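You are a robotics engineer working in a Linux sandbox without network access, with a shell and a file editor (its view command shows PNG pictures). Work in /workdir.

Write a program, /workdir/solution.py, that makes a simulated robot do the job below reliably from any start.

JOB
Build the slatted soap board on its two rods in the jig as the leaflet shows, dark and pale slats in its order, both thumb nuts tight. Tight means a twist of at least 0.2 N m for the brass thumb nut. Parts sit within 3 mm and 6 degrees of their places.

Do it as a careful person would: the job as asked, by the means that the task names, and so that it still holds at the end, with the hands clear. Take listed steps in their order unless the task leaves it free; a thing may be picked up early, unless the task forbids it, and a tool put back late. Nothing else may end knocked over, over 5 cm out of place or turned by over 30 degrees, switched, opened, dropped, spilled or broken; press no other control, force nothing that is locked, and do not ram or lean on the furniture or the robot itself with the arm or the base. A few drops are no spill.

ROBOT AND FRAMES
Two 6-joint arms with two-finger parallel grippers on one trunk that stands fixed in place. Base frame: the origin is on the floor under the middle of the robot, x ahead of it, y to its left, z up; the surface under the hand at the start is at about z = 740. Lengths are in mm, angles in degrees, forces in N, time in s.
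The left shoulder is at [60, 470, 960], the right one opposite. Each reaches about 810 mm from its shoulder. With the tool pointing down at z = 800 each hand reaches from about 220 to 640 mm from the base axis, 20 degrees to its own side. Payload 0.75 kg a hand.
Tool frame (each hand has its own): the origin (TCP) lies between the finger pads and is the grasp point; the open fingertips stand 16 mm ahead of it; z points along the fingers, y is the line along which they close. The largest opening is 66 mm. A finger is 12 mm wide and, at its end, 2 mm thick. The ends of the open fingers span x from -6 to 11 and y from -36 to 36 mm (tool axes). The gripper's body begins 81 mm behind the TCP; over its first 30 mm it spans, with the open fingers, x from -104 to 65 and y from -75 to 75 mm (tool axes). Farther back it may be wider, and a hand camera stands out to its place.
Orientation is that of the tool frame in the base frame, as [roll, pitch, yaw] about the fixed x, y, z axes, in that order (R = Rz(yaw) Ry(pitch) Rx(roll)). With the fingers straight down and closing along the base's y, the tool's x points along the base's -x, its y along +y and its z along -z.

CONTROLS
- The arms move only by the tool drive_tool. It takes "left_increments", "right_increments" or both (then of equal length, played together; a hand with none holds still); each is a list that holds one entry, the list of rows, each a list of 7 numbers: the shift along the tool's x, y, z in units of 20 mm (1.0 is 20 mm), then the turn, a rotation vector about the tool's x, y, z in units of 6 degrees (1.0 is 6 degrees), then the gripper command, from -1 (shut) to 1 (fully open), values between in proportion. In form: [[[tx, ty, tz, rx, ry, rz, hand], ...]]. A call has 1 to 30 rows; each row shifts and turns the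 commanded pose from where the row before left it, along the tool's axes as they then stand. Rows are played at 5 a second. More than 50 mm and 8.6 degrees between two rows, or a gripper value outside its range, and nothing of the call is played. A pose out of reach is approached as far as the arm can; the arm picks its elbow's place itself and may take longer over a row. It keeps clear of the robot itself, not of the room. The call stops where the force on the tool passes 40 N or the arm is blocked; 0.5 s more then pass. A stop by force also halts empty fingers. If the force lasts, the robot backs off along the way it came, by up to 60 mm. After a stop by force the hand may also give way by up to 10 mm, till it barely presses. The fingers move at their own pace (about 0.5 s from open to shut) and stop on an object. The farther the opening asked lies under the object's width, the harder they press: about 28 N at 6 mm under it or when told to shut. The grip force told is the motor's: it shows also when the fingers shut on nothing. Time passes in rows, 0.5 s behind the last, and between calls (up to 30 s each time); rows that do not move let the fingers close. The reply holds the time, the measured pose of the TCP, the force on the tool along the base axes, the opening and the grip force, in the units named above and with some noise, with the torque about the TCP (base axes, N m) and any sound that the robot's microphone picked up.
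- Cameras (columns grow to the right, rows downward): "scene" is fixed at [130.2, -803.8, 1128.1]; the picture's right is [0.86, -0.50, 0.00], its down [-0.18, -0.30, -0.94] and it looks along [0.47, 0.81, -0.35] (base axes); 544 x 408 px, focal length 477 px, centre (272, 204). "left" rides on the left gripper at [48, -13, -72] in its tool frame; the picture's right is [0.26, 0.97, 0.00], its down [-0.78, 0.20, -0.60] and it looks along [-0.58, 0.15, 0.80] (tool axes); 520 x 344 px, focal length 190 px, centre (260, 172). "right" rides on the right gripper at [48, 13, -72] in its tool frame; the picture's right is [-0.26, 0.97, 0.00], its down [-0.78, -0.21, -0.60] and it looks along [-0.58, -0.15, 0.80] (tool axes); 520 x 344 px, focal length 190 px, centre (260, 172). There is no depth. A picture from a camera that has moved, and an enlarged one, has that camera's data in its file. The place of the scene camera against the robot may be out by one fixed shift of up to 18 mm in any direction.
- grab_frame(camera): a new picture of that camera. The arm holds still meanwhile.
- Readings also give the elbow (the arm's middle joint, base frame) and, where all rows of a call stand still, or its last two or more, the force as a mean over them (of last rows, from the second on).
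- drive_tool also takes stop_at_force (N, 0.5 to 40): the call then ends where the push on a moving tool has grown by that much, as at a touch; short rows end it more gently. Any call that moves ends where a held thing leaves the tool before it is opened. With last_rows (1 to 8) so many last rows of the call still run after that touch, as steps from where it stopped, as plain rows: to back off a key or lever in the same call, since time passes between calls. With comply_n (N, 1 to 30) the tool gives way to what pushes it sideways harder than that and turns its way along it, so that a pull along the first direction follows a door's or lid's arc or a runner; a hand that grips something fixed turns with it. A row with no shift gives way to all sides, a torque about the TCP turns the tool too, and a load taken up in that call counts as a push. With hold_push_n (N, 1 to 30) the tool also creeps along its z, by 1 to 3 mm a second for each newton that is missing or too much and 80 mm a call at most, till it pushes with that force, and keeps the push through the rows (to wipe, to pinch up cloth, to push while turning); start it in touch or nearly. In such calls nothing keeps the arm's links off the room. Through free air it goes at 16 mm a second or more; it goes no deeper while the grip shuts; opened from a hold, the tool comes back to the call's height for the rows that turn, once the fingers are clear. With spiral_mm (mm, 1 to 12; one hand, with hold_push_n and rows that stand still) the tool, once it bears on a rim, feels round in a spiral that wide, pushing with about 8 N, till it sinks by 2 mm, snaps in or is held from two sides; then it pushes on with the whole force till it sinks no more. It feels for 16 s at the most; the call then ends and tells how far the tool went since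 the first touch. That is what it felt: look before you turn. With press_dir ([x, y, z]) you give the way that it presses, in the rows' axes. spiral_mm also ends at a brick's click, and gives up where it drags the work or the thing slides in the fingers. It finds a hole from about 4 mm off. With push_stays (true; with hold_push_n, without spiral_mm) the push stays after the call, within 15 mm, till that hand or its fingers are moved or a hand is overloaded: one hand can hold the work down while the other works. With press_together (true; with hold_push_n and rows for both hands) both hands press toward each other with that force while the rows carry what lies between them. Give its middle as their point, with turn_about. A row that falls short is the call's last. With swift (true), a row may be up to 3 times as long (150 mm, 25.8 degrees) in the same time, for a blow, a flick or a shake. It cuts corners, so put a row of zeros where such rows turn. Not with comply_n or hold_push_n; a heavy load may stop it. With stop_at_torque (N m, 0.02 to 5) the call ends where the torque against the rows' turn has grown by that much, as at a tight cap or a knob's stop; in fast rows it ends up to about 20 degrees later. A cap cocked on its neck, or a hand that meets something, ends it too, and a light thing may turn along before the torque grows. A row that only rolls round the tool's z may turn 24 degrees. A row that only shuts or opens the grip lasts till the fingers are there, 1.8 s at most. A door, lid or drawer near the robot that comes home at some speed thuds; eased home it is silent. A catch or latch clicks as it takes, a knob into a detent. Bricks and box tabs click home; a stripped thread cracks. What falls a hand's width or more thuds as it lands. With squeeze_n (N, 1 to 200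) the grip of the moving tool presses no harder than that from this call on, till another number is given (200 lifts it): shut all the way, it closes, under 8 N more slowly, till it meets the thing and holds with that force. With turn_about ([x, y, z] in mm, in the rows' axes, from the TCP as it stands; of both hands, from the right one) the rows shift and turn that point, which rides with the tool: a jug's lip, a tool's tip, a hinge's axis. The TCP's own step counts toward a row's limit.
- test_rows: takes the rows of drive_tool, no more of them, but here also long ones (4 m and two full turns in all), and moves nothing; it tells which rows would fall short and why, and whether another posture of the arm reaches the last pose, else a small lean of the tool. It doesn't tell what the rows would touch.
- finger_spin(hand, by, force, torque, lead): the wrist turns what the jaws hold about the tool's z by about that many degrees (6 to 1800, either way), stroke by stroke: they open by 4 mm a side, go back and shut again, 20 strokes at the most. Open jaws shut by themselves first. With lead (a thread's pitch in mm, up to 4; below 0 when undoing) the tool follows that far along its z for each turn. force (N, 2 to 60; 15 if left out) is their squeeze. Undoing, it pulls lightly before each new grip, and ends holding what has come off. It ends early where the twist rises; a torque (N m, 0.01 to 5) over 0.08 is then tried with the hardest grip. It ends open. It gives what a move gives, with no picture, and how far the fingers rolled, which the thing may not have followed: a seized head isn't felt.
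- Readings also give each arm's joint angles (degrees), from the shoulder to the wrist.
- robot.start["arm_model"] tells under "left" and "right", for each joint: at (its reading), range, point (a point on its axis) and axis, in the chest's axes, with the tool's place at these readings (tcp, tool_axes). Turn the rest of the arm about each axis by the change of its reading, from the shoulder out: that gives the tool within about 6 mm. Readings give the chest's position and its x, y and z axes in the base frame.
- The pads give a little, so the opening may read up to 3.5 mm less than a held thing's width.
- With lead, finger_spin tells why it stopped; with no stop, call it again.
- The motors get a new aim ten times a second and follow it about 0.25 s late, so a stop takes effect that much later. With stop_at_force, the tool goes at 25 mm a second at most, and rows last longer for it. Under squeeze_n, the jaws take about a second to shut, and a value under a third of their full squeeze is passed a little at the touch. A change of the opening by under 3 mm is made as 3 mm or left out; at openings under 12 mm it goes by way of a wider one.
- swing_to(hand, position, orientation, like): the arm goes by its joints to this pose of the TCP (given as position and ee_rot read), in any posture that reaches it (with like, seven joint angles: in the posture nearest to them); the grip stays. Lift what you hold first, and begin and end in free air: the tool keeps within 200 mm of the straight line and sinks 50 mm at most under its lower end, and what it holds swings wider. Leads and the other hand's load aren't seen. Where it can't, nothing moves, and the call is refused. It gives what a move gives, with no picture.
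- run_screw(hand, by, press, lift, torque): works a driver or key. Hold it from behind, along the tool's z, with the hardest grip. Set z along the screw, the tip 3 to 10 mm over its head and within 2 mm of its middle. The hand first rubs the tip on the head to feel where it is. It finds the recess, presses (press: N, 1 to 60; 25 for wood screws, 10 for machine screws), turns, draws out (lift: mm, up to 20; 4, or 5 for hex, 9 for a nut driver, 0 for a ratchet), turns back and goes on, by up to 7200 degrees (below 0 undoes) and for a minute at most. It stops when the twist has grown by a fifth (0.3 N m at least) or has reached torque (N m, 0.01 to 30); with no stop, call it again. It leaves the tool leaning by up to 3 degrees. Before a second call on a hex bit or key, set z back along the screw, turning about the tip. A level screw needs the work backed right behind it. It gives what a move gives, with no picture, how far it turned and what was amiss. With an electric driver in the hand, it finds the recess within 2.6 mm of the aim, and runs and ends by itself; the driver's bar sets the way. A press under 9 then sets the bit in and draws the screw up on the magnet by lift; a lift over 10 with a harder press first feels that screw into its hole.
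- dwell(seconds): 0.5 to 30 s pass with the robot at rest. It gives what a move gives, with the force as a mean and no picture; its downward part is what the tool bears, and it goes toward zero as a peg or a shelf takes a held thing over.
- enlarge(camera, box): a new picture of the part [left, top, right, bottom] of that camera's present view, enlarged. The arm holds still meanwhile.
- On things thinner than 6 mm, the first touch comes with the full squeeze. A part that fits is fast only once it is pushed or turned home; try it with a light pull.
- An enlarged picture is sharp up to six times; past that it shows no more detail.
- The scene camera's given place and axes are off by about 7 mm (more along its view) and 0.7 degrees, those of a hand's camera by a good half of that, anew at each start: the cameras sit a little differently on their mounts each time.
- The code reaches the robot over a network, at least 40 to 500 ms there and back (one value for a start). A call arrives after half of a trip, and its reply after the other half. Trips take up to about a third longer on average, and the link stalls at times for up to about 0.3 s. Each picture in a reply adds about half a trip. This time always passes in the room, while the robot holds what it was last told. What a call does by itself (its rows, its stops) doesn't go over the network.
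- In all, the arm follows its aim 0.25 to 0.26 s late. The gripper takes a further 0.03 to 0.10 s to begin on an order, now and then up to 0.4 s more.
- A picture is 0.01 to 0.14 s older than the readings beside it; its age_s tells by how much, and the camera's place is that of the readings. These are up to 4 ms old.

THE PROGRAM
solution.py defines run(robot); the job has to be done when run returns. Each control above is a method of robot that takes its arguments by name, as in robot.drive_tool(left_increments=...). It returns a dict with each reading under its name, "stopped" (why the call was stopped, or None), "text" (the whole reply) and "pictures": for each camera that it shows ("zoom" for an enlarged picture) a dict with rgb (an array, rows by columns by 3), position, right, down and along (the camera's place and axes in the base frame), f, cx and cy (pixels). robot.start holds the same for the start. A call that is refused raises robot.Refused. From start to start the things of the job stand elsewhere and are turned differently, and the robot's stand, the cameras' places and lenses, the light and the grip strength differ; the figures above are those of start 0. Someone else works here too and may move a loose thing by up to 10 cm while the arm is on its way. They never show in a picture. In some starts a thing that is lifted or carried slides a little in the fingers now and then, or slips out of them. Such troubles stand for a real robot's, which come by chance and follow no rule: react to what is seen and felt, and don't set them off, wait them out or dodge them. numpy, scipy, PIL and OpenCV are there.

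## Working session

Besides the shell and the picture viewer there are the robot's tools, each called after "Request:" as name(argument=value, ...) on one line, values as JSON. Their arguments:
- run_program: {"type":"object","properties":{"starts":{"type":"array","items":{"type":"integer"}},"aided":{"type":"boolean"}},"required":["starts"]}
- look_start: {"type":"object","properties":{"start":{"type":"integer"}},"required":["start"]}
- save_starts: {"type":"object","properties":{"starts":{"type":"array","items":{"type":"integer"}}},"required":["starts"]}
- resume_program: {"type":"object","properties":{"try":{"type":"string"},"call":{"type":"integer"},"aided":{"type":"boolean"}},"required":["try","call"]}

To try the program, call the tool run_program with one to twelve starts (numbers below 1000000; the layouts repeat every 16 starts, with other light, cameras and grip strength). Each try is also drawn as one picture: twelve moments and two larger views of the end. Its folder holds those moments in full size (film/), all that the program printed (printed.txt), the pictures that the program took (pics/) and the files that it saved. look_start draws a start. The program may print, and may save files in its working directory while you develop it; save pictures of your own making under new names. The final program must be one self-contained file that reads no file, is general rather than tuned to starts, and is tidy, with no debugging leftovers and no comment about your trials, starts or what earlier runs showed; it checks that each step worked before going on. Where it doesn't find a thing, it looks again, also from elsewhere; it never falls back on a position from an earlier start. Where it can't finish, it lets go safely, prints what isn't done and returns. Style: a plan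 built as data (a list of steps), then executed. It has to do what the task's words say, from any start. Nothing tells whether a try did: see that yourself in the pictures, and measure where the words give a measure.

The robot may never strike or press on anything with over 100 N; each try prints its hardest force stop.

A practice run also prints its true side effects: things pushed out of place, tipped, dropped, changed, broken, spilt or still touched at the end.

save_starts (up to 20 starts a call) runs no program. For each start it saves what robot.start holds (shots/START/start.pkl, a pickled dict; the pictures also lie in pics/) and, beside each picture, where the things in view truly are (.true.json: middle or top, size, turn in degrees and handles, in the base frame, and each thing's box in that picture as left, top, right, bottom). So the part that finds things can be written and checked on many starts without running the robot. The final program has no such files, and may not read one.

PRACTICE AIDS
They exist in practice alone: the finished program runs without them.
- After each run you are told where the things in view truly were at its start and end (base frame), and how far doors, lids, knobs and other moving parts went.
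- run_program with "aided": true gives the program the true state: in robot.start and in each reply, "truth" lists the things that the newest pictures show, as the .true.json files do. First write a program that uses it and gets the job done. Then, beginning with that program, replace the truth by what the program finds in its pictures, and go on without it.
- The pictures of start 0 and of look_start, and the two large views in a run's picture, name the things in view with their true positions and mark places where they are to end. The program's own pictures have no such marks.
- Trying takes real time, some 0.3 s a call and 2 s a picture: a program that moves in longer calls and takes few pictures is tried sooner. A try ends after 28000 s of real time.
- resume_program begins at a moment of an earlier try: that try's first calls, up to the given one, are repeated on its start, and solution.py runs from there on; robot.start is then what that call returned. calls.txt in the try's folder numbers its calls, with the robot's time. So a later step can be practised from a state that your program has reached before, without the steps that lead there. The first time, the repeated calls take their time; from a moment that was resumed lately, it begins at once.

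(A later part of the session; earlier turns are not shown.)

Request:
run_program(starts=[1017,1019,1015,1016], aided=false)

```text
start 1017: the program ran to its end; ended at 1308 s after 820 calls; force stops 0; side effects: none; picture: runs/025_start1017/film.png
truly, at the start (base frame, mm): slat spacer middle [424.0, -140.0, 753.0], turned 146.0 degrees; slat spacer middle [614.0, -130.0, 750.0], turned 46.0 degrees; pale ash slat middle [448.0, 243.0, 757.0], turned 0.0 degrees; slat spacer middle [598.0, -374.0, 753.0], turned -74.0 degrees; slat spacer middle [552.0, -179.0, 753.0], turned 119.0 degrees; dark teak slat middle [432.0, 126.0, 757.0], turned 7.0 degrees; slat spacer middle [534.0, -348.0, 753.0], turned -118.0 degrees; slat spacer middle [574.0, -415.0, 750.0], turned 3.0 degrees; dark teak slat middle [448.0, 351.0, 757.0], turned 0.0 degrees; slat spacer middle [436.0, -84.0, 753.0], turned 126.0 degrees; slat spacer middle [532.0, 3.0, 753.0], turned -177.0 degrees; pale ash slat middle [448.0, 297.0, 757.0], turned 0.0 degrees; slat spacer middle [334.0, -222.0, 753.0], turned -2.0 degrees; slat spacer middle [370.0, -199.0, 753.0], turned 171.0 degrees; dark teak slat middle [448.0, 189.0, 757.0], turned 0.0 degrees; steel hanging handle middle [358.0, -50.0, 763.0], turned -90.0 degrees
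truly, at the end (base frame, mm): pale ash slat middle [478.0, -49.0, 785.0], turned -90.0 degrees; dark teak slat middle [478.0, -49.0, 813.0], turned -90.0 degrees; dark teak slat middle [479.0, -49.0, 896.0], turned 90.0 degrees; pale ash slat middle [478.0, -49.0, 869.0], turned -90.0 degrees; dark teak slat middle [478.0, -49.0, 841.0], turned -91.0 degrees; steel hanging handle middle [478.0, -49.0, 921.0], turned -90.0 degrees; brass thumb nut middle [478.0, 45.0, 916.0], turned 64.0 degrees; brass thumb nut middle [477.0, -145.0, 916.0], turned -85.0 degrees; lavender guest soap middle [717.0, 330.0, 759.0], turned -86.0 degrees; blue guest towel middle [648.0, -652.0, 762.0], its own corners [[724.0, -750.0, 743.0], [629.0, -687.0, 743.0], [516.0, -689.0, 774.0], [706.0, -505.0, 747.0]], 30% lying open; bamboo drain grid middle [750.0, 428.0, 759.0], turned -2.0 degrees; slat jig board middle [448.0, -20.0, 751.0], turned -90.0 degrees; lavender guest soap middle [783.0, 330.0, 759.0], turned -93.0 degrees; teak rod rail middle [478.0, -50.0, 831.0], turned -90.0 degrees
947 A thumb nut has taken a twist of about 0.37 N m.
1252 A thumb nut has taken a twist of about 0.40 N m.
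1297 A thumb nut has taken a twist of about 0.34 N m.
1308 The soap board is built and both thumb nuts are tight.

start 1019: the program ran to its end; ended at 822 s after 516 calls; force stops 0; side effects: none; picture: runs/025_start1019/film.png
truly, at the start (base frame, mm): slat spacer middle [433.0, 21.0, 753.0], turned -102.0 degrees; slat spacer middle [589.0, -323.0, 753.0], turned -56.0 degrees; pale ash slat middle [448.0, 293.0, 757.0], turned 0.0 degrees; slat spacer middle [520.0, -357.0, 753.0], turned -91.0 degrees; slat spacer middle [520.0, -71.0, 753.0], turned -41.0 degrees; dark teak slat middle [448.0, 185.0, 757.0], turned 0.0 degrees; slat spacer middle [355.0, -294.0, 753.0], turned 84.0 degrees; slat spacer middle [291.0, -220.0, 753.0], turned -86.0 degrees; dark teak slat middle [417.0, 428.0, 756.0], turned 10.0 degrees; slat spacer middle [431.0, -113.0, 753.0], turned -27.0 degrees; slat spacer middle [276.0, -27.0, 749.0], turned -87.0 degrees; pale ash slat middle [448.0, 347.0, 757.0], turned 0.0 degrees; slat spacer middle [303.0, -265.0, 753.0], turned 8.0 degrees; slat spacer middle [465.0, -168.0, 753.0], turned -176.0 degrees; dark teak slat middle [448.0, 239.0, 757.0], turned 0.0 degrees; steel hanging handle middle [347.0, 12.0, 763.0], turned 103.0 degrees
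truly, at the end (base frame, mm): pale ash slat middle [478.0, 0.0, 785.0], turned 90.0 degrees; slat spacer middle [478.0, -95.0, 883.0], turned -107.0 degrees; slat spacer middle [520.0, -71.0, 753.0], turned -41.0 degrees; dark teak slat middle [478.0, 0.0, 813.0], turned -90.0 degrees; dark teak slat middle [417.0, 428.0, 756.0], turned 10.0 degrees; pale ash slat middle [478.0, 0.0, 869.0], turned 90.0 degrees; dark teak slat middle [478.0, 0.0, 841.0], turned -90.0 degrees; steel hanging handle middle [347.0, 12.0, 763.0], turned 103.0 degrees; brass thumb nut middle [364.0, -234.0, 755.0], turned -81.0 degrees; brass thumb nut middle [514.0, -312.0, 755.0], turned 179.0 degrees; blue guest towel middle [648.0, -602.0, 762.0], its own corners [[724.0, -700.0, 743.0], [629.0, -637.0, 743.0], [516.0, -639.0, 774.0], [706.0, -455.0, 747.0]], 30% lying open; lavender guest soap middle [717.0, 380.0, 759.0], turned -86.0 degrees; bamboo drain grid middle [750.0, 478.0, 759.0], turned -2.0 degrees
637 put a spacer on the left rod at 883 mm: no spacer is to be had
685 put a spacer on the left rod at 883 mm: the spacer is not where it was
707 put a spacer on the left rod at 883 mm: no spacer is to be had
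732 put a spacer on the left rod at 883 mm: no spacer is to be had
767 put a spacer on the left rod at 883 mm: the spacer is not where it was
792 put a spacer on the left rod at 883 mm: no spacer is to be had
816 put a spacer on the left rod at 883 mm: no spacer is to be had
822 Not done: put a spacer on the left rod at 883 mm; put a dark slat on both rods at 897 mm; put a handle on both

start 1015: the program ran to its end; ended at 1371 s after 777 calls; force stops 3, the hardest at 40 N; side effects: none; picture: runs/025_start1015/film.png
truly, at the start (base frame, mm): slat spacer middle [645.0, -176.0, 753.0], turned 173.0 degrees; slat spacer middle [617.0, -385.0, 753.0], turned 56.0 degrees; pale ash slat middle [498.0, 193.0, 757.0], turned 0.0 degrees; slat spacer middle [663.0, -454.0, 750.0], turned 29.0 degrees; slat spacer middle [432.0, -247.0, 753.0], turned 89.0 degrees; dark teak slat middle [498.0, 85.0, 757.0], turned 0.0 degrees; slat spacer middle [665.0, -253.0, 749.0], turned -2.0 degrees; slat spacer middle [574.0, -404.0, 753.0], turned -94.0 degrees; dark teak slat middle [500.0, 314.0, 757.0], turned 167.0 degrees; slat spacer middle [618.0, -102.0, 753.0], turned 117.0 degrees; slat spacer middle [525.0, -347.0, 753.0], turned -34.0 degrees; pale ash slat middle [498.0, 247.0, 757.0], turned 0.0 degrees; slat spacer middle [326.0, -187.0, 749.0], turned 102.0 degrees; slat spacer middle [434.0, -323.0, 753.0], turned -118.0 degrees; dark teak slat middle [498.0, 139.0, 757.0], turned 0.0 degrees; steel hanging handle middle [439.0, -96.0, 763.0], turned -120.0 degrees
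truly, at the end (base frame, mm): pale ash slat middle [528.0, -101.0, 785.0], turned -90.0 degrees; dark teak slat middle [528.0, -101.0, 813.0], turned -90.0 degrees; dark teak slat middle [529.0, -101.0, 897.0], turned 90.0 degrees; pale ash slat middle [528.0, -101.0, 869.0], turned -90.0 degrees; dark teak slat middle [528.0, -101.0, 841.0], turned 90.0 degrees; steel hanging handle middle [529.0, -100.0, 921.0], turned -90.0 degrees; brass thumb nut middle [571.0, -45.0, 755.0], turned -42.0 degrees; brass thumb nut middle [528.0, -195.0, 916.0], turned -65.0 degrees; blue guest towel middle [698.0, -702.0, 762.0], its own corners [[774.0, -800.0, 743.0], [679.0, -737.0, 743.0], [566.0, -739.0, 774.0], [756.0, -555.0, 747.0]], 30% lying open; lavender guest soap middle [767.0, 280.0, 759.0], turned -86.0 degrees; bamboo drain grid middle [800.0, 378.0, 759.0], turned -2.0 degrees; slat jig board middle [498.0, -70.0, 751.0], turned -90.0 degrees
109 move aside what the stack would shut in: an arm was stopped: stopped in row 24 (right hand): the force on the 
144 move aside what the stack would shut in: an arm was stopped: stopped in row 26 (right hand): the force on the 
179 move aside what the stack would shut in: an arm was stopped: stopped in row 25 (right hand): the force on the 
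559 put a dark slat on both rods at 841 mm: the slat is not where it was
760 put a spacer on the right rod at 883 mm: the spacer lies otherwise
969 put a thumb nut on the right rod: the nut lies otherwise
1210 A thumb nut has taken a twist of about 0.30 N m.
1210 put a thumb nut on the left rod: no nut is to be had
1240 put a thumb nut on the left rod: no nut is to be had
1265 put a thumb nut on the left rod: no nut is to be had
1292 put a thumb nut on the left rod: no nut is to be had
1315 put a thumb nut on the left rod: no nut is to be had
1341 put a thumb nut on the left rod: no nut is to be had
1366 put a thumb nut on the left rod: no nut is to be had
1371 Not done: move aside what the stack would shut in; put a thumb nut on the left rod; turn the thumb nut on the

start 1016: the program ran to its end; ended at 1755 s after 949 calls; force stops 0; side effects: none; picture: runs/025_start1016/film.png
truly, at the start (base frame, mm): slat spacer middle [524.0, -205.0, 753.0], turned -51.0 degrees; slat spacer middle [383.0, -297.0, 750.0], turned -176.0 degrees; pale ash slat middle [548.0, 193.0, 757.0], turned 0.0 degrees; slat spacer middle [425.0, -332.0, 753.0], turned -40.0 degrees; slat spacer middle [666.0, -222.0, 753.0], turned 9.0 degrees; dark teak slat middle [548.0, 85.0, 757.0], turned 0.0 degrees; slat spacer middle [701.0, -359.0, 753.0], turned -148.0 degrees; slat spacer middle [423.0, -281.0, 753.0], turned -39.0 degrees; dark teak slat middle [548.0, 301.0, 757.0], turned 0.0 degrees; slat spacer middle [649.0, -77.0, 753.0], turned 89.0 degrees; slat spacer middle [490.0, -419.0, 753.0], turned 29.0 degrees; pale ash slat middle [548.0, 247.0, 757.0], turned 0.0 degrees; slat spacer middle [405.0, -386.0, 753.0], turned 80.0 degrees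; slat spacer middle [520.0, -117.0, 753.0], turned -94.0 degrees; dark teak slat middle [548.0, 139.0, 757.0], turned 0.0 degrees; steel hanging handle middle [458.0, -100.0, 763.0], turned -90.0 degrees
truly, at the end (base frame, mm): pale ash slat middle [577.0, -99.0, 785.0], turned -90.0 degrees; dark teak slat middle [578.0, -98.0, 813.0], turned 90.0 degrees; dark teak slat middle [578.0, -99.0, 896.0], turned -90.0 degrees; pale ash slat middle [578.0, -98.0, 869.0], turned -90.0 degrees; dark teak slat middle [578.0, -99.0, 841.0], turned -90.0 degrees; steel hanging handle middle [578.0, -98.0, 921.0], turned -90.0 degrees; brass thumb nut middle [578.0, -4.0, 916.0], turned -121.0 degrees; brass thumb nut middle [577.0, -194.0, 916.0], turned 48.0 degrees; blue guest towel middle [749.0, -702.0, 762.0], its own corners [[825.0, -799.0, 743.0], [729.0, -736.0, 743.0], [616.0, -739.0, 774.0], [806.0, -554.0, 747.0]], 30% lying open; lavender guest soap middle [817.0, 280.0, 759.0], turned -86.0 degrees; bamboo drain grid middle [850.0, 378.0, 759.0], turned -2.0 degrees; slat jig board middle [548.0, -69.0, 751.0], turned -90.0 degrees; lavender guest soap middle [883.0, 280.0, 759.0], turned -93.0 degrees; teak rod rail middle [578.0, -99.0, 831.0], turned -90.0 degrees
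1257 A thumb nut has taken a twist of about 0.45 N m.
1691 A thumb nut has taken a twist of about 0.33 N m.
1748 A thumb nut has taken a twist of about 0.43 N m.
1755 The soap board is built and both thumb nuts are tight.
```

```bash
cd /workdir/runs; ls -la --time-style=full-iso 025*/solution.py 025*/log.txt | cut -c30-; grep -E 'TUMBLE' 025*/log.txt
```

```text
02 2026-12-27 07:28:31.715511018 +0000 025_start1015/log.txt
29 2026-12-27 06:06:45.400759990 +0000 025_start1015/solution.py
95 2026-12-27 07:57:55.265533466 +0000 025_start1016/log.txt
29 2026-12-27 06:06:41.757149164 +0000 025_start1016/solution.py
20 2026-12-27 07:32:49.069444351 +0000 025_start1017/log.txt
29 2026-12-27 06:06:48.617539741 +0000 025_start1017/solution.py
43 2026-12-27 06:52:09.567526495 +0000 025_start1019/log.txt
29 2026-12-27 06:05:57.424097115 +0000 025_start1019/solution.py
025_start1015/log.txt:39 #21 TUMBLE spacer [-160. -170.  762.]
025_start1015/log.txt:99 #52 TUMBLED spacer [-161. -174.  758.] lean 90 False
025_start1016/log.txt:41 #21 TUMBLE across [-30. 202. 781.]
025_start1016/log.txt:98 #51 TUMBLED slat [-30. 202. 769.] lean 14 False
025_start1017/log.txt:36 #21 TUMBLE spacer [-110. -220.  762.]
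025_start1017/log.txt:84 #47 TUMBLED spacer [-113. -219.  758.] lean 90 False
025_start1019/log.txt:35 #21 TUMBLE edge [-35. 180. 791.]
025_start1019/log.txt:93 #51 TUMBLED slat [-36. 198. 757.] lean 0 False
```

```bash
cd /workdir; ls; ls runs | tail -20; wc -l src/*; cat dev/mk.py
```

```text
dev
pics
runs
shots
solution.py
src
start0
016_start5
016_start8
020_start0
020_start3
020_start5
020_start8
021_start10
021_start2
021_start4
021_start6
022_start1009
022_start1010
022_start1012
022_start1014
023_start1009
024_start1014
025_start1015
025_start1016
025_start1017
025_start1019
   223 src/10_base.py
   248 src/20_vision.py
   178 src/30_calibration.py
   336 src/40_parts.py
   299 src/50_arm.py
   238 src/60_cell.py
   252 src/70_plans.py
   396 src/80_skills.py
   149 src/90_job.py
  2319 total
import glob,sys
def build(extra=()):
    return ''.join(open(f).read() for f in sorted(glob.glob('/workdir/src/[0-9]*.py')))+''.join(open(f).read() for f in extra)
if __name__=='__main__':
    open('/workdir/dev/S.py','w').write(build())
    open('/workdir/solution.py','w').write(build(sys.argv[1:]))
```

```bash
cd /workdir; cat src/90_job*
```

```text
# ---------------------------------------------------------------------------------------------
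# The job

SLAT_ORDER = ("pale", "dark", "dark", "pale", "dark")       # on the dark slat that lies in the jig


def assembly():
    """The parts in their seats, in the leaflet's order."""
    parts, level, across = [], MAT_Z + HEIGHT["slat"], spin(2, 90)
    layers = [layer for shade in SLAT_ORDER for layer in (("spacer", ""), ("slat", shade))]
    for kind, shade in layers + [("handle", ""), ("nut", "")]:
        for y in ROD_Y.values() if kind in ROUND else [0.0]:
            parts.append(Part(kind, pose([0, y, level - UNDERSIDE[kind]], across), shade))
        level += HEIGHT[kind]
    return parts


def from_jig(part):
    return np.hypot(part.centre[0], max(abs(part.centre[1]) - SLAT[0], 0))


def look_around(cell):
    cell.survey()


def clear_jig(cell):
    """Moves the parts aside that the growing stack would shut in."""
    seats = assembly()
    for part in [part for part in cell.loose if from_jig(part) < 150]:
        last = max(k for k, seat in enumerate(seats) if seat.kind == part.kind)
        later = copy(cell)
        later.stack = seats[:last]
        move = plan_threading(later, part, seats[last].frame)
        if not move or (from_jig(part) < 90 and not move.handy):
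            move = plan_shift(cell, part, seats[last].frame, later.stack)
            if move and not cell.failures(part):
                take(cell, move)
                shift(cell, move)


def fetch(cell, seat):
    """Takes a part for a seat; one that lies awkwardly is first laid down at a better place."""
    parts = [part for part in cell.loose if (part.kind, part.shade) == (seat.kind, seat.shade)]
    parts.sort(key=lambda part: (cell.failures(part), part.awkward, from_jig(part)))
    for _, alike in groupby(parts, cell.failures):
        moves = {}
        for part in alike:
            move = moves[part] = plan_threading(cell, part, seat.frame)
            part.awkward = not (move and move.handy)
            if not part.awkward:
                take(cell, move)
                return move
        for part, move in moves.items():
            detour = plan_shift(cell, part, seat.frame)
            if detour:
                take(cell, detour)
                shift(cell, detour)
                move = plan_threading(cell, part, seat.frame)
            if move:
                take(cell, move)
                return move
    raise Missing(f"no {seat.kind} is to be had")


def fit(cell, seat):
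    if cell.threaded:
        confirm_seat(cell)
    elif seat.kind == "nut":
        start_nut(cell, fetch(cell, seat))
    else:
        thread(cell, fetch(cell, seat), seat.frame)


def tighten(cell, seat):
    nut = min(cell.stack, key=lambda part: (part.kind != "nut", np.linalg.norm(part.centre - seat.centre)))
    turn_tight(cell, plan_strokes(cell, nut, seat.frame), seat.frame)


def retire(cell):
    for hand in cell.arms:
        cell.park(hand)


def empty_hands(cell):
    """Lays down what the hands hold and draws them back from what they have lost."""
    for arm in cell.arms.values():
        move = holds(arm) and plan_laying(cell, arm)
        if move:
            shift(cell, move)
        elif arm.load:
            let_go(arm)


@dataclass
class Step:
    text: str
    action: object
    arguments: tuple = ()
    attempts: int = 7
    vital: bool = True              # whether the later steps depend on it


def steps_for(seat):
    rod = {y: f"the {side} rod" for side, y in ROD_Y.items()}.get(seat.centre[1], "both rods")
    if seat.kind == "nut":
        return [Step(f"put a thumb nut on {rod}", fit, (seat,)),
                Step(f"turn the thumb nut on {rod} tight", tighten, (seat,), 3, False)]
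    name = f"{seat.shade} {seat.kind}".strip()
    return [Step(f"put a {name} on {rod} at {seat.centre[2]:.0f} mm", fit, (seat,))]


PLAN = [Step("find the parts", look_around),
        Step("move aside what the stack would shut in", clear_jig, (), 3, False),
        *chain(*map(steps_for, assembly())),
        Step("make sure that the first thumb nut has stayed tight", tighten, (assembly()[-2],), 3, False),
        Step("draw the hands clear", retire)]


def carry_out(cell, step):
    """Tries a step until it has worked; returns whether it has."""
    for _ in range(step.attempts):
        try:
            if cell.unsure:
                empty_hands(cell)
                cell.survey()
            step.action(cell, *step.arguments)
            return True
        except Exception as trouble:
            print(f"{step.text}: {trouble}")
            cell.unsure |= not isinstance(trouble, Reconsider)
    return False


def run(robot):
    cell, undone = Cell(robot), []
    for index, step in enumerate(PLAN):
        if carry_out(cell, step):
            continue
        if step.vital:
            undone += PLAN[index:-1]
            for ending in (empty_hands, retire):
                with suppress(Exception):
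                    ending(cell)
            break
        undone.append(step)
    print("Not done: " + "; ".join(step.text for step in undone) if undone else
          "The soap board is built and both thumb nuts are tight.")
```

```bash
cd /workdir; cat src/10_base* src/50_arm*
```

```text
"""Builds the slatted soap board on the two rods of its jig.

Lengths are in mm and angles in degrees.  Poses are 4 x 4 matrices in the jig's frame: its origin
lies on the floor under the middle of the jig, x points away from the robot and y along the jig.
The arms are calibrated while they work, from the edges of the mat and the jig in every picture.
"""
from contextlib import suppress
from copy import copy
from dataclasses import dataclass
from itertools import chain, groupby, product, repeat

import cv2
import numpy as np
from scipy.spatial.transform import Rotation

# ---------------------------------------------------------------------------------------------
# Sizes of the workplace and the parts

TABLE_Z, MAT_Z, TABLE_FRONT = 740.0, 748.0, -230.0
MAT_LOW, MAT_HIGH = np.array([-190.0, -360.0]), np.array([130.0, 420.0])
RAIL = (28.0, 110.0)                    # half width and half length over both rails
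STOP = (20.0, 130.3, 142.3)             # end stops: half width, inner and outer face
JIG_TOP = MAT_Z + 14.0
ROD_Y = {"right": -95.0, "left": 95.0}
ROD_RADIUS, ROD_TOP = 3.0, 915.0
SLAT = np.array([130.0, 12.0, 9.0])     # half sizes
HOLE_AT, HOLE_RADIUS = 95.0, 3.85
ROUND = {"spacer": (10.0, 5.0), "nut": (13.0, 7.0)}      # radius and half height
NUT_FACE, NUT_COLLAR = 12.55, 4.0       # radius of a nut's flat top, height of its collar
PITCH = 1.0
HANDLE_HALF_WIDTH, HANDLE_THICK = 9.0, 3.0
HANDLE_LINE = np.array([[-107, 3], [-56, 3], [-40.5, 31], [40.5, 31], [56, 3], [107, 3]])
HALF_WIDTH = {"spacer": 10.0, "nut": 13.0, "slat": 12.0, "handle": 9.0}
UNDERSIDE = {"spacer": -5.0, "nut": -7.0, "slat": -9.0, "handle": 0.0}
HEIGHT = {"spacer": 10.0, "nut": 14.0, "slat": 18.0, "handle": 3.0}      # at the holes
LEAFLET_FRONT = 158.0                   # it leans back from no nearer than this
STAND_FRONT, STAND_TOP = 180.0, 835.0   # the robot's own stand, base frame
X, Y, Z = np.eye(3)
OTHER = {"left": "right", "right": "left"}


class Trouble(Exception):
    """A step went wrong and may be tried again."""


# ---------------------------------------------------------------------------------------------
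# Geometry


def turn(vector):
    """Rotation matrix of a rotation vector."""
    return cv2.Rodrigues(np.radians(np.asarray(vector, float)))[0]


def turn_of(matrix):
    """Rotation vector of a rotation matrix."""
    return Rotation.from_matrix(matrix).as_rotvec(degrees=True)


def spin(axis, angle):
    """Rotation matrices about the axis 0, 1 or 2, for one angle or an array of them."""
    angle = np.radians(angle)
    i, j = (axis + 1) % 3, (axis + 2) % 3
    out = np.zeros(np.shape(angle) + (3, 3))
    out[..., axis, axis] = 1
    out[..., i, i] = out[..., j, j] = np.cos(angle)
    out[..., j, i], out[..., i, j] = np.sin(angle), -np.sin(angle)
    return out


def pose(position=(0, 0, 0), rotation=np.eye(3)):
    position = np.asarray(position, float)
    out = np.zeros(np.broadcast_shapes(position.shape[:-1], rotation.shape[:-2]) + (4, 4))
    out[..., :3, :3], out[..., :3, 3], out[..., 3, 3] = rotation, position, 1
    return out


def inverse(frame):
    return np.linalg.inv(frame)


def carry(frame, points):
    """Points given in a frame (or in each of many frames), in the frame's parent."""
    points = np.asarray(points, float)
    if points.ndim == 1:
        return frame[..., :3, :3] @ points + frame[..., :3, 3]
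    return points @ np.swapaxes(frame[..., :3, :3], -1, -2) + frame[..., None, :3, 3]


def shifted(frame, offset):
    out = frame.copy()
    out[..., :3, 3] += offset
    return out


def nudged(frame, step):
    """The frame shifted by step[:3] and turned about its own origin by step[3:]."""
    return pose(frame[:3, 3] + step[:3], turn(step[3:]) @ frame[:3, :3])


def unit(vector):
    return vector / np.maximum(np.linalg.norm(vector, axis=-1, keepdims=True), 1e-9)


def angle_between(a, b):
    return np.degrees(np.arccos(np.clip(np.sum(unit(a) * unit(b), axis=-1), -1, 1)))


def combinations(*values):
    """All combinations of the values, one array for each list of them."""
    return np.array(list(product(*values)), float).T


def leaning(heading, tilt):
    """Tool axes: fingers down, tilted towards the heading; a positive tilt has the camera on top."""
    return spin(2, heading) @ spin(1, 180.0 - np.asarray(tilt, float)) @ spin(2, 180.0)


# ---------------------------------------------------------------------------------------------
# Kinematics, in the base frame

UPPER_ARM, ELBOW_OFFSET, FOREARM, WRIST = 305.85, 11.227, 300.0, 200.0
SHOULDER = {"left": np.array([60.0, 470.0, 960.3]), "right": np.array([60.0, -470.0, 960.3])}
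JOINT_SIGN = {"left": np.array([-1, 1, 1, -1, 1, -1]), "right": np.ones(6)}
JOINT_LOW = np.array([-120.0, -60.0, 20.0, -168.0, -98.0, -168.0])
JOINT_HIGH = np.array([120.0, 66.0, 165.0, 168.0, 98.0, 168.0])


def linkage(hand, q):
    """A point on each joint's axis, the axes and the tool's pose, for one posture or many."""
    q = np.asarray(q, float)
    base = spin(2, q[..., 0])
    upper = base @ spin(1, q[..., 1] + ELBOW_OFFSET)
    fore = base @ spin(1, q[..., 1] + q[..., 2])
    rolled = fore @ spin(2, q[..., 3])
    tool = rolled @ spin(1, q[..., 4]) @ spin(2, q[..., 5])
    elbow = SHOULDER[hand] + UPPER_ARM * upper[..., 2]
    wrist = elbow + FOREARM * fore[..., 2]
    shoulder = np.broadcast_to(SHOULDER[hand], elbow.shape)
    points = np.stack([shoulder, shoulder, elbow, wrist, wrist, wrist], -2)
    axes = np.stack([base[..., 2], base[..., 1], base[..., 1], fore[..., 2], rolled[..., 1],
                     tool[..., 2]], -2)
    return points, axes, pose(wrist + WRIST * tool[..., 2], tool)


def forward(hand, q):
    return linkage(hand, q)[2]


def backward(hand, tool, near, alike=False):
    """Joint angles for tool poses; NaN where a pose is out of reach.

    The wrist is bent the way that is nearer to the given posture or, with alike, as in it.
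    """
    wrist = tool[..., :3, 3] - WRIST * tool[..., :3, 2] - SHOULDER[hand]
    cosine = (np.sum(wrist ** 2, -1) - UPPER_ARM ** 2 - FOREARM ** 2) / (2 * UPPER_ARM * FOREARM)
    bend = np.arccos(np.where(np.abs(cosine) < 1, cosine, np.nan))
    lift = (np.arctan2(np.hypot(wrist[..., 0], wrist[..., 1]), wrist[..., 2])
            - np.arctan2(FOREARM * np.sin(bend), UPPER_ARM + FOREARM * np.cos(bend)))
    heading = np.degrees(np.arctan2(wrist[..., 1], wrist[..., 0]))
    lift, bend = np.degrees(lift) - ELBOW_OFFSET, np.degrees(bend) + ELBOW_OFFSET
    rest = np.swapaxes(spin(2, heading) @ spin(1, lift + bend), -1, -2) @ tool[..., :3, :3]
    one, other = (np.stack([
        heading, lift, bend, np.degrees(np.arctan2(way * rest[..., 1, 2], way * rest[..., 0, 2])),
        way * np.degrees(np.arccos(np.clip(rest[..., 2, 2], -1, 1))),
        np.degrees(np.arctan2(way * rest[..., 2, 1], -way * rest[..., 2, 0]))], -1) for way in (1, -1))
    far = [np.abs(q - near)[..., 3:].max(-1) + 12 * np.maximum(np.abs(q[..., [3, 5]]).max(-1) - 155, 0)
           for q in (one, other)]
    return np.where(near[..., 4:5] > 0 if alike else (far[0] <= far[1])[..., None], one, other)


def joint_rooms(q):
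    """Degrees left to each joint's limit, and to a wrist that is too straight to steer."""
    room = np.minimum(q - JOINT_LOW, JOINT_HIGH - q)
    room[..., 4] = np.minimum(room[..., 4], np.abs(q[..., 4]) - 12)
    return np.nan_to_num(room, nan=-99.0)


def outreach(q):
    """How far the wrist lies out from the shoulder's upright axis, near which rows cannot steer the arm."""
    upper, fore = np.radians(q[..., 1] + ELBOW_OFFSET), np.radians(q[..., 1] + q[..., 2])
    return UPPER_ARM * np.sin(upper) + FOREARM * np.sin(fore)


def jacobian(hand, q, point):
    """Shift of a point on the hand and turn of the hand for one degree of each joint."""
    points, axes, _ = linkage(hand, q)
    return np.vstack([np.radians(np.cross(axes, point - points)).T, axes.T])


def gravity_torque(hand, q):
    """Rough torque of the arm's own weight on each joint, N m."""
    points, axes, tool = linkage(hand, q)
    shoulder, elbow, wrist = (points[..., i, :] for i in (1, 2, 3))
    links = ((0.80, 0.32 * shoulder + 0.68 * elbow, 2), (0.75, 0.4 * elbow + 0.6 * wrist, 3),
             (0.75, carry(tool, [-10, 0, -100]), 6))
    torque = 0.0
    for mass, centre, joints in links:
        moment = np.cross(centre[..., None, :] - points, -9.81e-3 * mass * Z)
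        torque = torque + np.sum(moment * axes, -1) * (np.arange(6) < joints)
    return torque


def read_tool(hand, reply):
    rotation = Rotation.from_euler("xyz", reply[hand + "_ee_rot"], degrees=True).as_matrix()
    return pose(reply[hand + "_position"], rotation)


def refine_joints(hand, q, tool, angle_noise, joint_noise):
    """Joint angles that agree with the rounded reading q and with a read pose of the tool."""
    for _ in range(2):
        model = forward(hand, q)
        weight = np.r_[[1 / 0.07] * 3, [1 / angle_noise] * 3]
        error = np.r_[tool[:3, 3] - model[:3, 3], turn_of(tool[:3, :3] @ model[:3, :3].T)]
        matrix = np.vstack([jacobian(hand, q, model[:3, 3]) * weight[:, None],
                            np.eye(6) / joint_noise])
        q = q + np.linalg.lstsq(matrix, np.r_[error * weight, np.zeros(6)], rcond=None)[0]
    return q


def read_joints(hand, reply):
    q = np.array(reply[hand + "_joint angles"], float)[[0, 1, 3, 4, 5, 6]] * JOINT_SIGN[hand]
    return refine_joints(hand, q, read_tool(hand, reply), 0.04, 0.1)


# ---------------------------------------------------------------------------------------------
# Moving an arm

OPEN = 66.0
PINCH = np.array([3.7, 0.0, 16.0])      # between the middles of the fingertips, tool frame
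BENT = 10.0                             # rows cannot steer a wrist that is straighter than this


class Arm:
    """One arm.  Its joints stick within a band about their command, which every move allows for."""

    SAG = np.array([0.0, 0.135, 0.18, 0.6, 0.0, 0.0])       # degrees for each N m
    FRICTION = np.array([0.15, 0.3, 0.28, 0.17, 0.1, 0.12]) # half of the band
    LOADED = np.array([0.0, 0.07, 0.0, 0.0, 0.0, 0.0])      # and its growth for each N m
    SCATTER = np.array([0.05, 0.1, 0.12, 0.25, 0.2, 0.25])  # of where a joint comes to rest

    def __init__(self, cell, hand):
        self.cell, self.hand, self.calibration = cell, hand, cell.calibration
        self.q, self.opening, self.asked_opening = np.zeros(6), OPEN, OPEN
        self.command, self.aimed = None, None   # the commanded joints, where known, and tool pose
        self.load, self.grip = None, None       # the held part and its pose in the tool's frame
        self.band = np.column_stack([np.zeros(6), self.FRICTION])
        self.band_cover = np.tile(np.diag([0.2, 0.15]) ** 2, (6, 1, 1))

    def read(self, reply):
        self.q, self.opening = read_joints(self.hand, reply), reply[self.hand + "_opening"]
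        self.carry_load()

    def carry_load(self):
        if self.load:
            self.load.frame = self.tool() @ self.grip

    def tool(self, q=None):
        return self.calibration.tool(self.hand, self.q if q is None else q)

    def joints(self, tool, like=None):
        """Postures for tool poses, with the wrist bent like in a given one, else the handier way."""
        return self.calibration.joints(self.hand, tool, self.q if like is None else like, like is not None)

    def aim(self, q, way=0.0):
        """The command that brings the joints to q when they move in the given senses."""
        torque = gravity_torque(self.hand, q)
        return (q - self.SAG * torque - self.band[:, 0]
                + (self.band[:, 1] + self.LOADED * np.abs(torque)) * way)

    def learn_band(self, goal, way):
        """Corrects the band of each joint that has just moved by how far it missed its goal."""
        self.band_cover += np.diag([0.04, 0.025]) ** 2
        for j in np.flatnonzero(way):
            slope, cover = np.array([1.0, -way[j]]), self.band_cover[j]
            gain = cover @ slope / (slope @ cover @ slope + self.SCATTER[j] ** 2)
            self.band[j] += gain * np.clip(self.q[j] - goal[j], -1.0, 1.0)
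            self.band_cover[j] = cover - np.outer(gain, slope @ cover)

    def swing(self, q):
        """Takes the joints straight to a near posture, if need be through a straight wrist."""
        command, self.command = self.aim(q), None
        tool = forward(self.hand, command)
        angles = Rotation.from_matrix(tool[:3, :3]).as_euler("xyz", degrees=True)
        reply = self.cell.call("swing_to", hand=self.hand, position=tool[:3, 3].tolist(),
                               orientation=angles.tolist(),
                               like=np.insert(command * JOINT_SIGN[self.hand], 2, 0.0).tolist())
        if reply["stopped"] or np.abs(self.q - q).max() > 15:
            raise Trouble(f"the {self.hand} arm did not take its posture")
        self.command, self.aimed = command, tool

    def row_to(self, tool):
        """The row of drive_tool that leads the command to a tool pose, as finely as the robot takes it."""
        step = inverse(self.aimed) @ tool
        shift, turning = step[:3, 3].round(1), turn_of(step[:3, :3]).round(2)
        shift *= np.abs(shift).max() > 0.15
        self.aimed = self.aimed @ pose(shift, turn(turning))
        return [*map(float, np.r_[shift / 20, turning / 6, np.clip(self.asked_opening / 33 - 1, -1, 1)])]

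    def rows(self, commands, openings):
        """The rows that play joint commands, one for each where it is short enough."""
        rows = []
        for command, self.asked_opening in zip(commands, openings):
            for parts in range(1, 200):
                tools = forward(self.hand, np.linspace(self.command, command, parts + 1))
                steps = inverse(tools[:-1]) @ tools[1:]
                if (np.linalg.norm(steps[:, :3, 3], axis=1).max() < 48
                        and np.linalg.norm(turn_of(steps[:, :3, :3]), axis=1).max() < 8.4):
                    break
            rows, self.command = rows + [self.row_to(tool) for tool in tools[1:]], command
        return rows

    def play(self, commands, openings, **options):
        return drive({self: self.rows(commands, openings)}, **options)

    def lengths(self, path):
        """The way along a path to each of its postures, with turns counted as mm too."""
        tools = forward(self.hand, path)
        turns = np.linalg.norm(turn_of(np.swapaxes(tools[:-1, :3, :3], 1, 2) @ tools[1:, :3, :3]), axis=1)
        steps = np.max([np.linalg.norm(np.diff(tools[:, :3, 3], axis=0), axis=1), 5.5 * turns,
                        3.0 * np.abs(np.diff(path, axis=0)).max(1)], axis=0)
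        return np.r_[0, np.cumsum(steps + 1e-6)]

    def paced(self, path, count):
        """So many postures on the way through a path, one a row, slower at both ends."""
        path = np.vstack([self.q, path])
        along = self.lengths(path)
        speed = np.minimum(np.minimum(np.arange(count), np.arange(count)[::-1]) + 1.0, 2.0)
        stations = np.cumsum(speed) / speed.sum() * along[-1]
        return np.column_stack([np.interp(stations, along, joint) for joint in path.T])

    def row_count(self, path, pace):
        """How many rows a path takes at up to pace mm a row."""
        length = self.lengths(np.vstack([self.q, path]))[-1]
        return int(np.ceil(length / pace + (0.9 if length > pace / 2 else 0)))

    def steer(self, postures):
        """Commands that lead through postures, and the senses in which the joints last move."""
        if self.command is None:
            self.swing(self.q)
        turning, way, commands = self.q, np.zeros(6), []
        for q in postures:
            way = np.where(np.abs(q - turning) > 0.04, np.sign(q - turning), way)
            turning = np.where((np.abs(q - turning) > 0.04) | (way * (q - turning) > 0), q, turning)
            commands.append(self.aim(q, way))
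        return commands, way

    def line(self, goal, start=None):
        """Postures on the straight way to a tool pose, from a posture or from the present one."""
        near = self.q if start is None else start
        start = self.tool(near)
        step = np.r_[goal[:3, 3] - start[:3, 3], turn_of(goal[:3, :3] @ start[:3, :3].T)]
        count = int(np.linalg.norm(step[:3]) / 6 + np.linalg.norm(step[3:]) / 3) + 1
        tools = np.array([nudged(start, step * (k + 1) / count) for k in range(count)])
        path = self.joints(tools, near)
        if joint_rooms(path).min() < -7 or np.abs(np.diff([near, *path], axis=0)).max() > 25:
            raise Trouble(f"the {self.hand} arm does not reach that far")
        return path

    def slide(self, offset):
        """Postures that shift the tool along an offset, as far as the arm can."""
        path = self.joints(pose(np.linspace(0, 1, 9)[1:, None] * offset) @ self.tool(), self.q)
        return np.vstack([self.q, path[np.cumprod(joint_rooms(path).min(1) > -7) > 0]])

    def climbs(self, q):
        """Ways to leave a posture: as it is and, where the arm can, straight up a bit or over the rods."""
        tool = self.tool(q)
        paths = [self.joints(pose(np.linspace(0, rise, 10)[:, None] * Z) @ tool, q)
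                 for rise in (60, ROD_TOP + 45 - tool[2, 3]) if rise >= 60]
        return [q[None]] + [path for path in paths if np.isfinite(effort(path))]

    def go(self, path, pace=20.0, **options):
        follow({self: path}, pace, **options)

    def put(self, frame, pace=20.0, **options):
        """Takes the load straight to a pose."""
        self.go(self.line(frame @ inverse(self.grip)), pace, **options)

    def settle(self, goal, point, tolerance, tries=3, **options):
        """Goes to a tool pose, and again until a point in the tool's frame is near enough."""
        for _ in range(tries):
            self.go(self.line(goal), **options)
            miss = carry(self.tool(), point) - carry(goal, point)
            if np.hypot(miss[0], miss[1]) < tolerance and abs(miss[2]) < 1.5 * tolerance + 0.5:
                break

    def set_jaws(self, opening):
        """Opens or shuts the fingers with the arm at rest."""
        self.play(self.steer([self.q])[0], [opening])


def drive(plans, **options):
    """Plays the rows of one arm or of both; returns why the robot stopped, if it did."""
    count, cell = max(map(len, plans.values())), next(iter(plans)).cell
    plans = {arm: rows + [[0.0] * 6 + rows[-1][6:]] * (count - len(rows)) for arm, rows in plans.items()}
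    for first in range(0, count, 30):
        reply = cell.call("drive_tool", **options, **{
            arm.hand + "_increments": [rows[first:first + 30]] for arm, rows in plans.items()})
        astray = "out of reach" in reply["text"] or first + 30 >= count and any(
            np.abs(arm.q - arm.command).max() > 15 for arm in plans)
        if reply["stopped"] or astray:
            for arm in plans:
                arm.command = None
            return reply["stopped"] or "it did not follow its rows"
    return None


def follow(paths, pace, opening=None, free=True):
    """Moves one arm or both, in step, through their postures and lets them come to rest.

    A new opening is taken halfway; free tells that nothing is in the way.
    """
    count, plans, ways = max(arm.row_count(path, pace) for arm, path in paths.items()), {}, {}
    for arm, path in paths.items():
        commands, ways[arm] = arm.steer(arm.paced(path, count))
        later = arm.asked_opening if opening is None else opening
        plans[arm] = arm.rows(commands + [commands[-1], commands[-1], arm.aim(path[-1])],
                              chain([arm.asked_opening] * (count // 2), repeat(later)))
    stopped = drive(plans)
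    if stopped:
        raise Trouble(f"an arm was stopped: {stopped}")
    if free:
        for arm, path in paths.items():
            arm.learn_band(path[-1], ways[arm])


# ---------------------------------------------------------------------------------------------
# Keeping clear


def beads(a, b, radius, step):
    """Spheres in a row, each as a centre and a radius."""
    count = int(np.linalg.norm(np.subtract(b, a)) / step) + 2
    return np.column_stack([np.linspace(a, b, count), np.full(count, radius)])


def hand_spheres(hand, opening):
    """Spheres that stand for the gripper, in the tool's frame, with a little air about its body."""
    camera = [57.0, 15.0 if hand == "right" else -15.0, -85.0]
    rows = [beads([x, -63, -89], [x, 63, -89], 17, 14) for x in (-9, 9)]
    rows += [beads([-22, 0, -98], [22, 0, -98], 15, 14), beads([-8, 0, -120], [-8, 0, -200], 34, 20),
             beads([25, 0, -92], camera, 7, 8), [[*camera, 14.0]]]
    rows += [beads([-70, y, -128], [-99, y, -112], 19, 14) for y in (-8, 8)]
    for side in (-1, 1):
        for k in range(len(FINGER) - 1):
            upper, lower = finger_corners(opening, side, [k, k + 1]).reshape(2, 4, 3)
            rows += [beads(a, b, 1.5 * k, 5 + 4 * k) for a, b in zip(upper, lower)]
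            rows += [beads(upper[2:].mean(0), lower[2:].mean(0), 1.5 * k, 5 + 4 * k)]
    return np.vstack(rows)


def part_spheres(part):
    """Spheres that stand for a held part, in its own frame."""
    if part.kind == "slat":
        return np.vstack([beads([-122, y, 0], [122, y, 0], 9, 9) for y in (-3.5, 3.5)])
    if part.kind == "handle":
        return np.vstack([beads([a[0], y, a[1] - 1], [b[0], y, b[1] - 1], 2, 6) for y in (-7, 7)
                          for a, b in zip(HANDLE_LINE, HANDLE_LINE[1:])])
    radius, half = ROUND[part.kind]
    return np.column_stack([edge_ring(0 * Z, radius - half, ANY, ANY, 8)[:, :3], np.full(8, half)])


def upright_box(low, high):
    return pose((np.array(low, float) + high) / 2), (np.array(high, float) - low) / 2


def distances(points, radii, boxes, far=30.0):
    """For each set of spheres, the least distance to any of the boxes, if it is not far."""
    least = np.full(len(points), far)
    if not len(points):
        return least
    low, high = (points - radii[:, None]).min(0) - far, (points + radii[:, None]).max(0) + far
    for frame, half in boxes:
        extent = np.abs(frame[:3, :3]) @ half
        near = np.all((frame[:3, 3] + extent > low) & (frame[:3, 3] - extent < high), 1)
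        if near.any():
            x, y, z = np.moveaxis(np.abs((points[:, near] - frame[:3, 3]) @ frame[:3, :3]) - half, -1, 0)
            gap = (np.sqrt(sum(np.maximum(beyond, 0) ** 2 for beyond in (x, y, z)))
                   + np.minimum(np.maximum(np.maximum(x, y), z), 0))
            least = np.minimum(least, (gap - radii[near]).min(1))
    return least


def effort(q):
    """How awkward rows of postures are: near a joint's limit, a straight wrist or a stretched elbow.

    It is infinite for a row that the arm cannot follow.
    """
    rooms, steps = joint_rooms(q), np.abs(np.diff(q, axis=-2, prepend=q[..., :1, :])).max(-1)
    tight = np.maximum(1 - rooms / [15, 10, 22, 25, 18, 20], 0) ** 2 @ [1, 1, 3, 1, 2, 1]
    return np.where((rooms.min((-1, -2)) > 0) & (steps.max(-1) < 60),
                    tight.max(-1) + steps.sum(-1) / 200, np.inf)


def arch(start, goal, lift):
    """Postures from one to another, with the shoulder raised by some degrees on the way."""
    share = np.linspace(0, 1, int(np.abs(goal - start).max() / 2.5) + 8)[:, None]
    if not lift:
        return start + (goal - start) * share
    path = start + (goal - start) * np.clip((share - 0.14) / 0.72, 0, 1)
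    top = max(min(start[1], goal[1]) - lift + 8, JOINT_LOW[1])
    raised = np.clip(path[:, 1] - lift, JOINT_LOW[1], top)
    path[:, 1] += np.clip(np.minimum(share, 1 - share)[:, 0] / 0.28, 0, 1) * (raised - path[:, 1])
    return path


def kept_bent(path):
    """The path with the wrist bent, save for one straight posture wherever it changes sides."""
    path = path.copy()
    path[:, 4] = np.copysign(np.maximum(np.abs(path[:, 4]), BENT), path[:, 4])
    flips = np.flatnonzero(np.diff(np.sign(path[:, 4])))
    return np.insert(path, flips + 1, path[flips] * [1, 1, 1, 1, 0, 1], 0)


def detours(start, goal, count=120):
    """Paths from one posture to another by way of two chance ones near them."""
    chance = np.random.default_rng(2)
    for _ in range(count):
        aside = chance.normal([0, -8, 0, 0, 0, 0], [7, 5, 8, 10, 10, 10], (2, 6))
        first, second = np.clip([start, goal] + aside, JOINT_LOW, JOINT_HIGH)
        yield np.vstack([arch(start, first, 0), arch(first, second, chance.choice([0, 12, 25])),
                         arch(second, goal, 0)])
```

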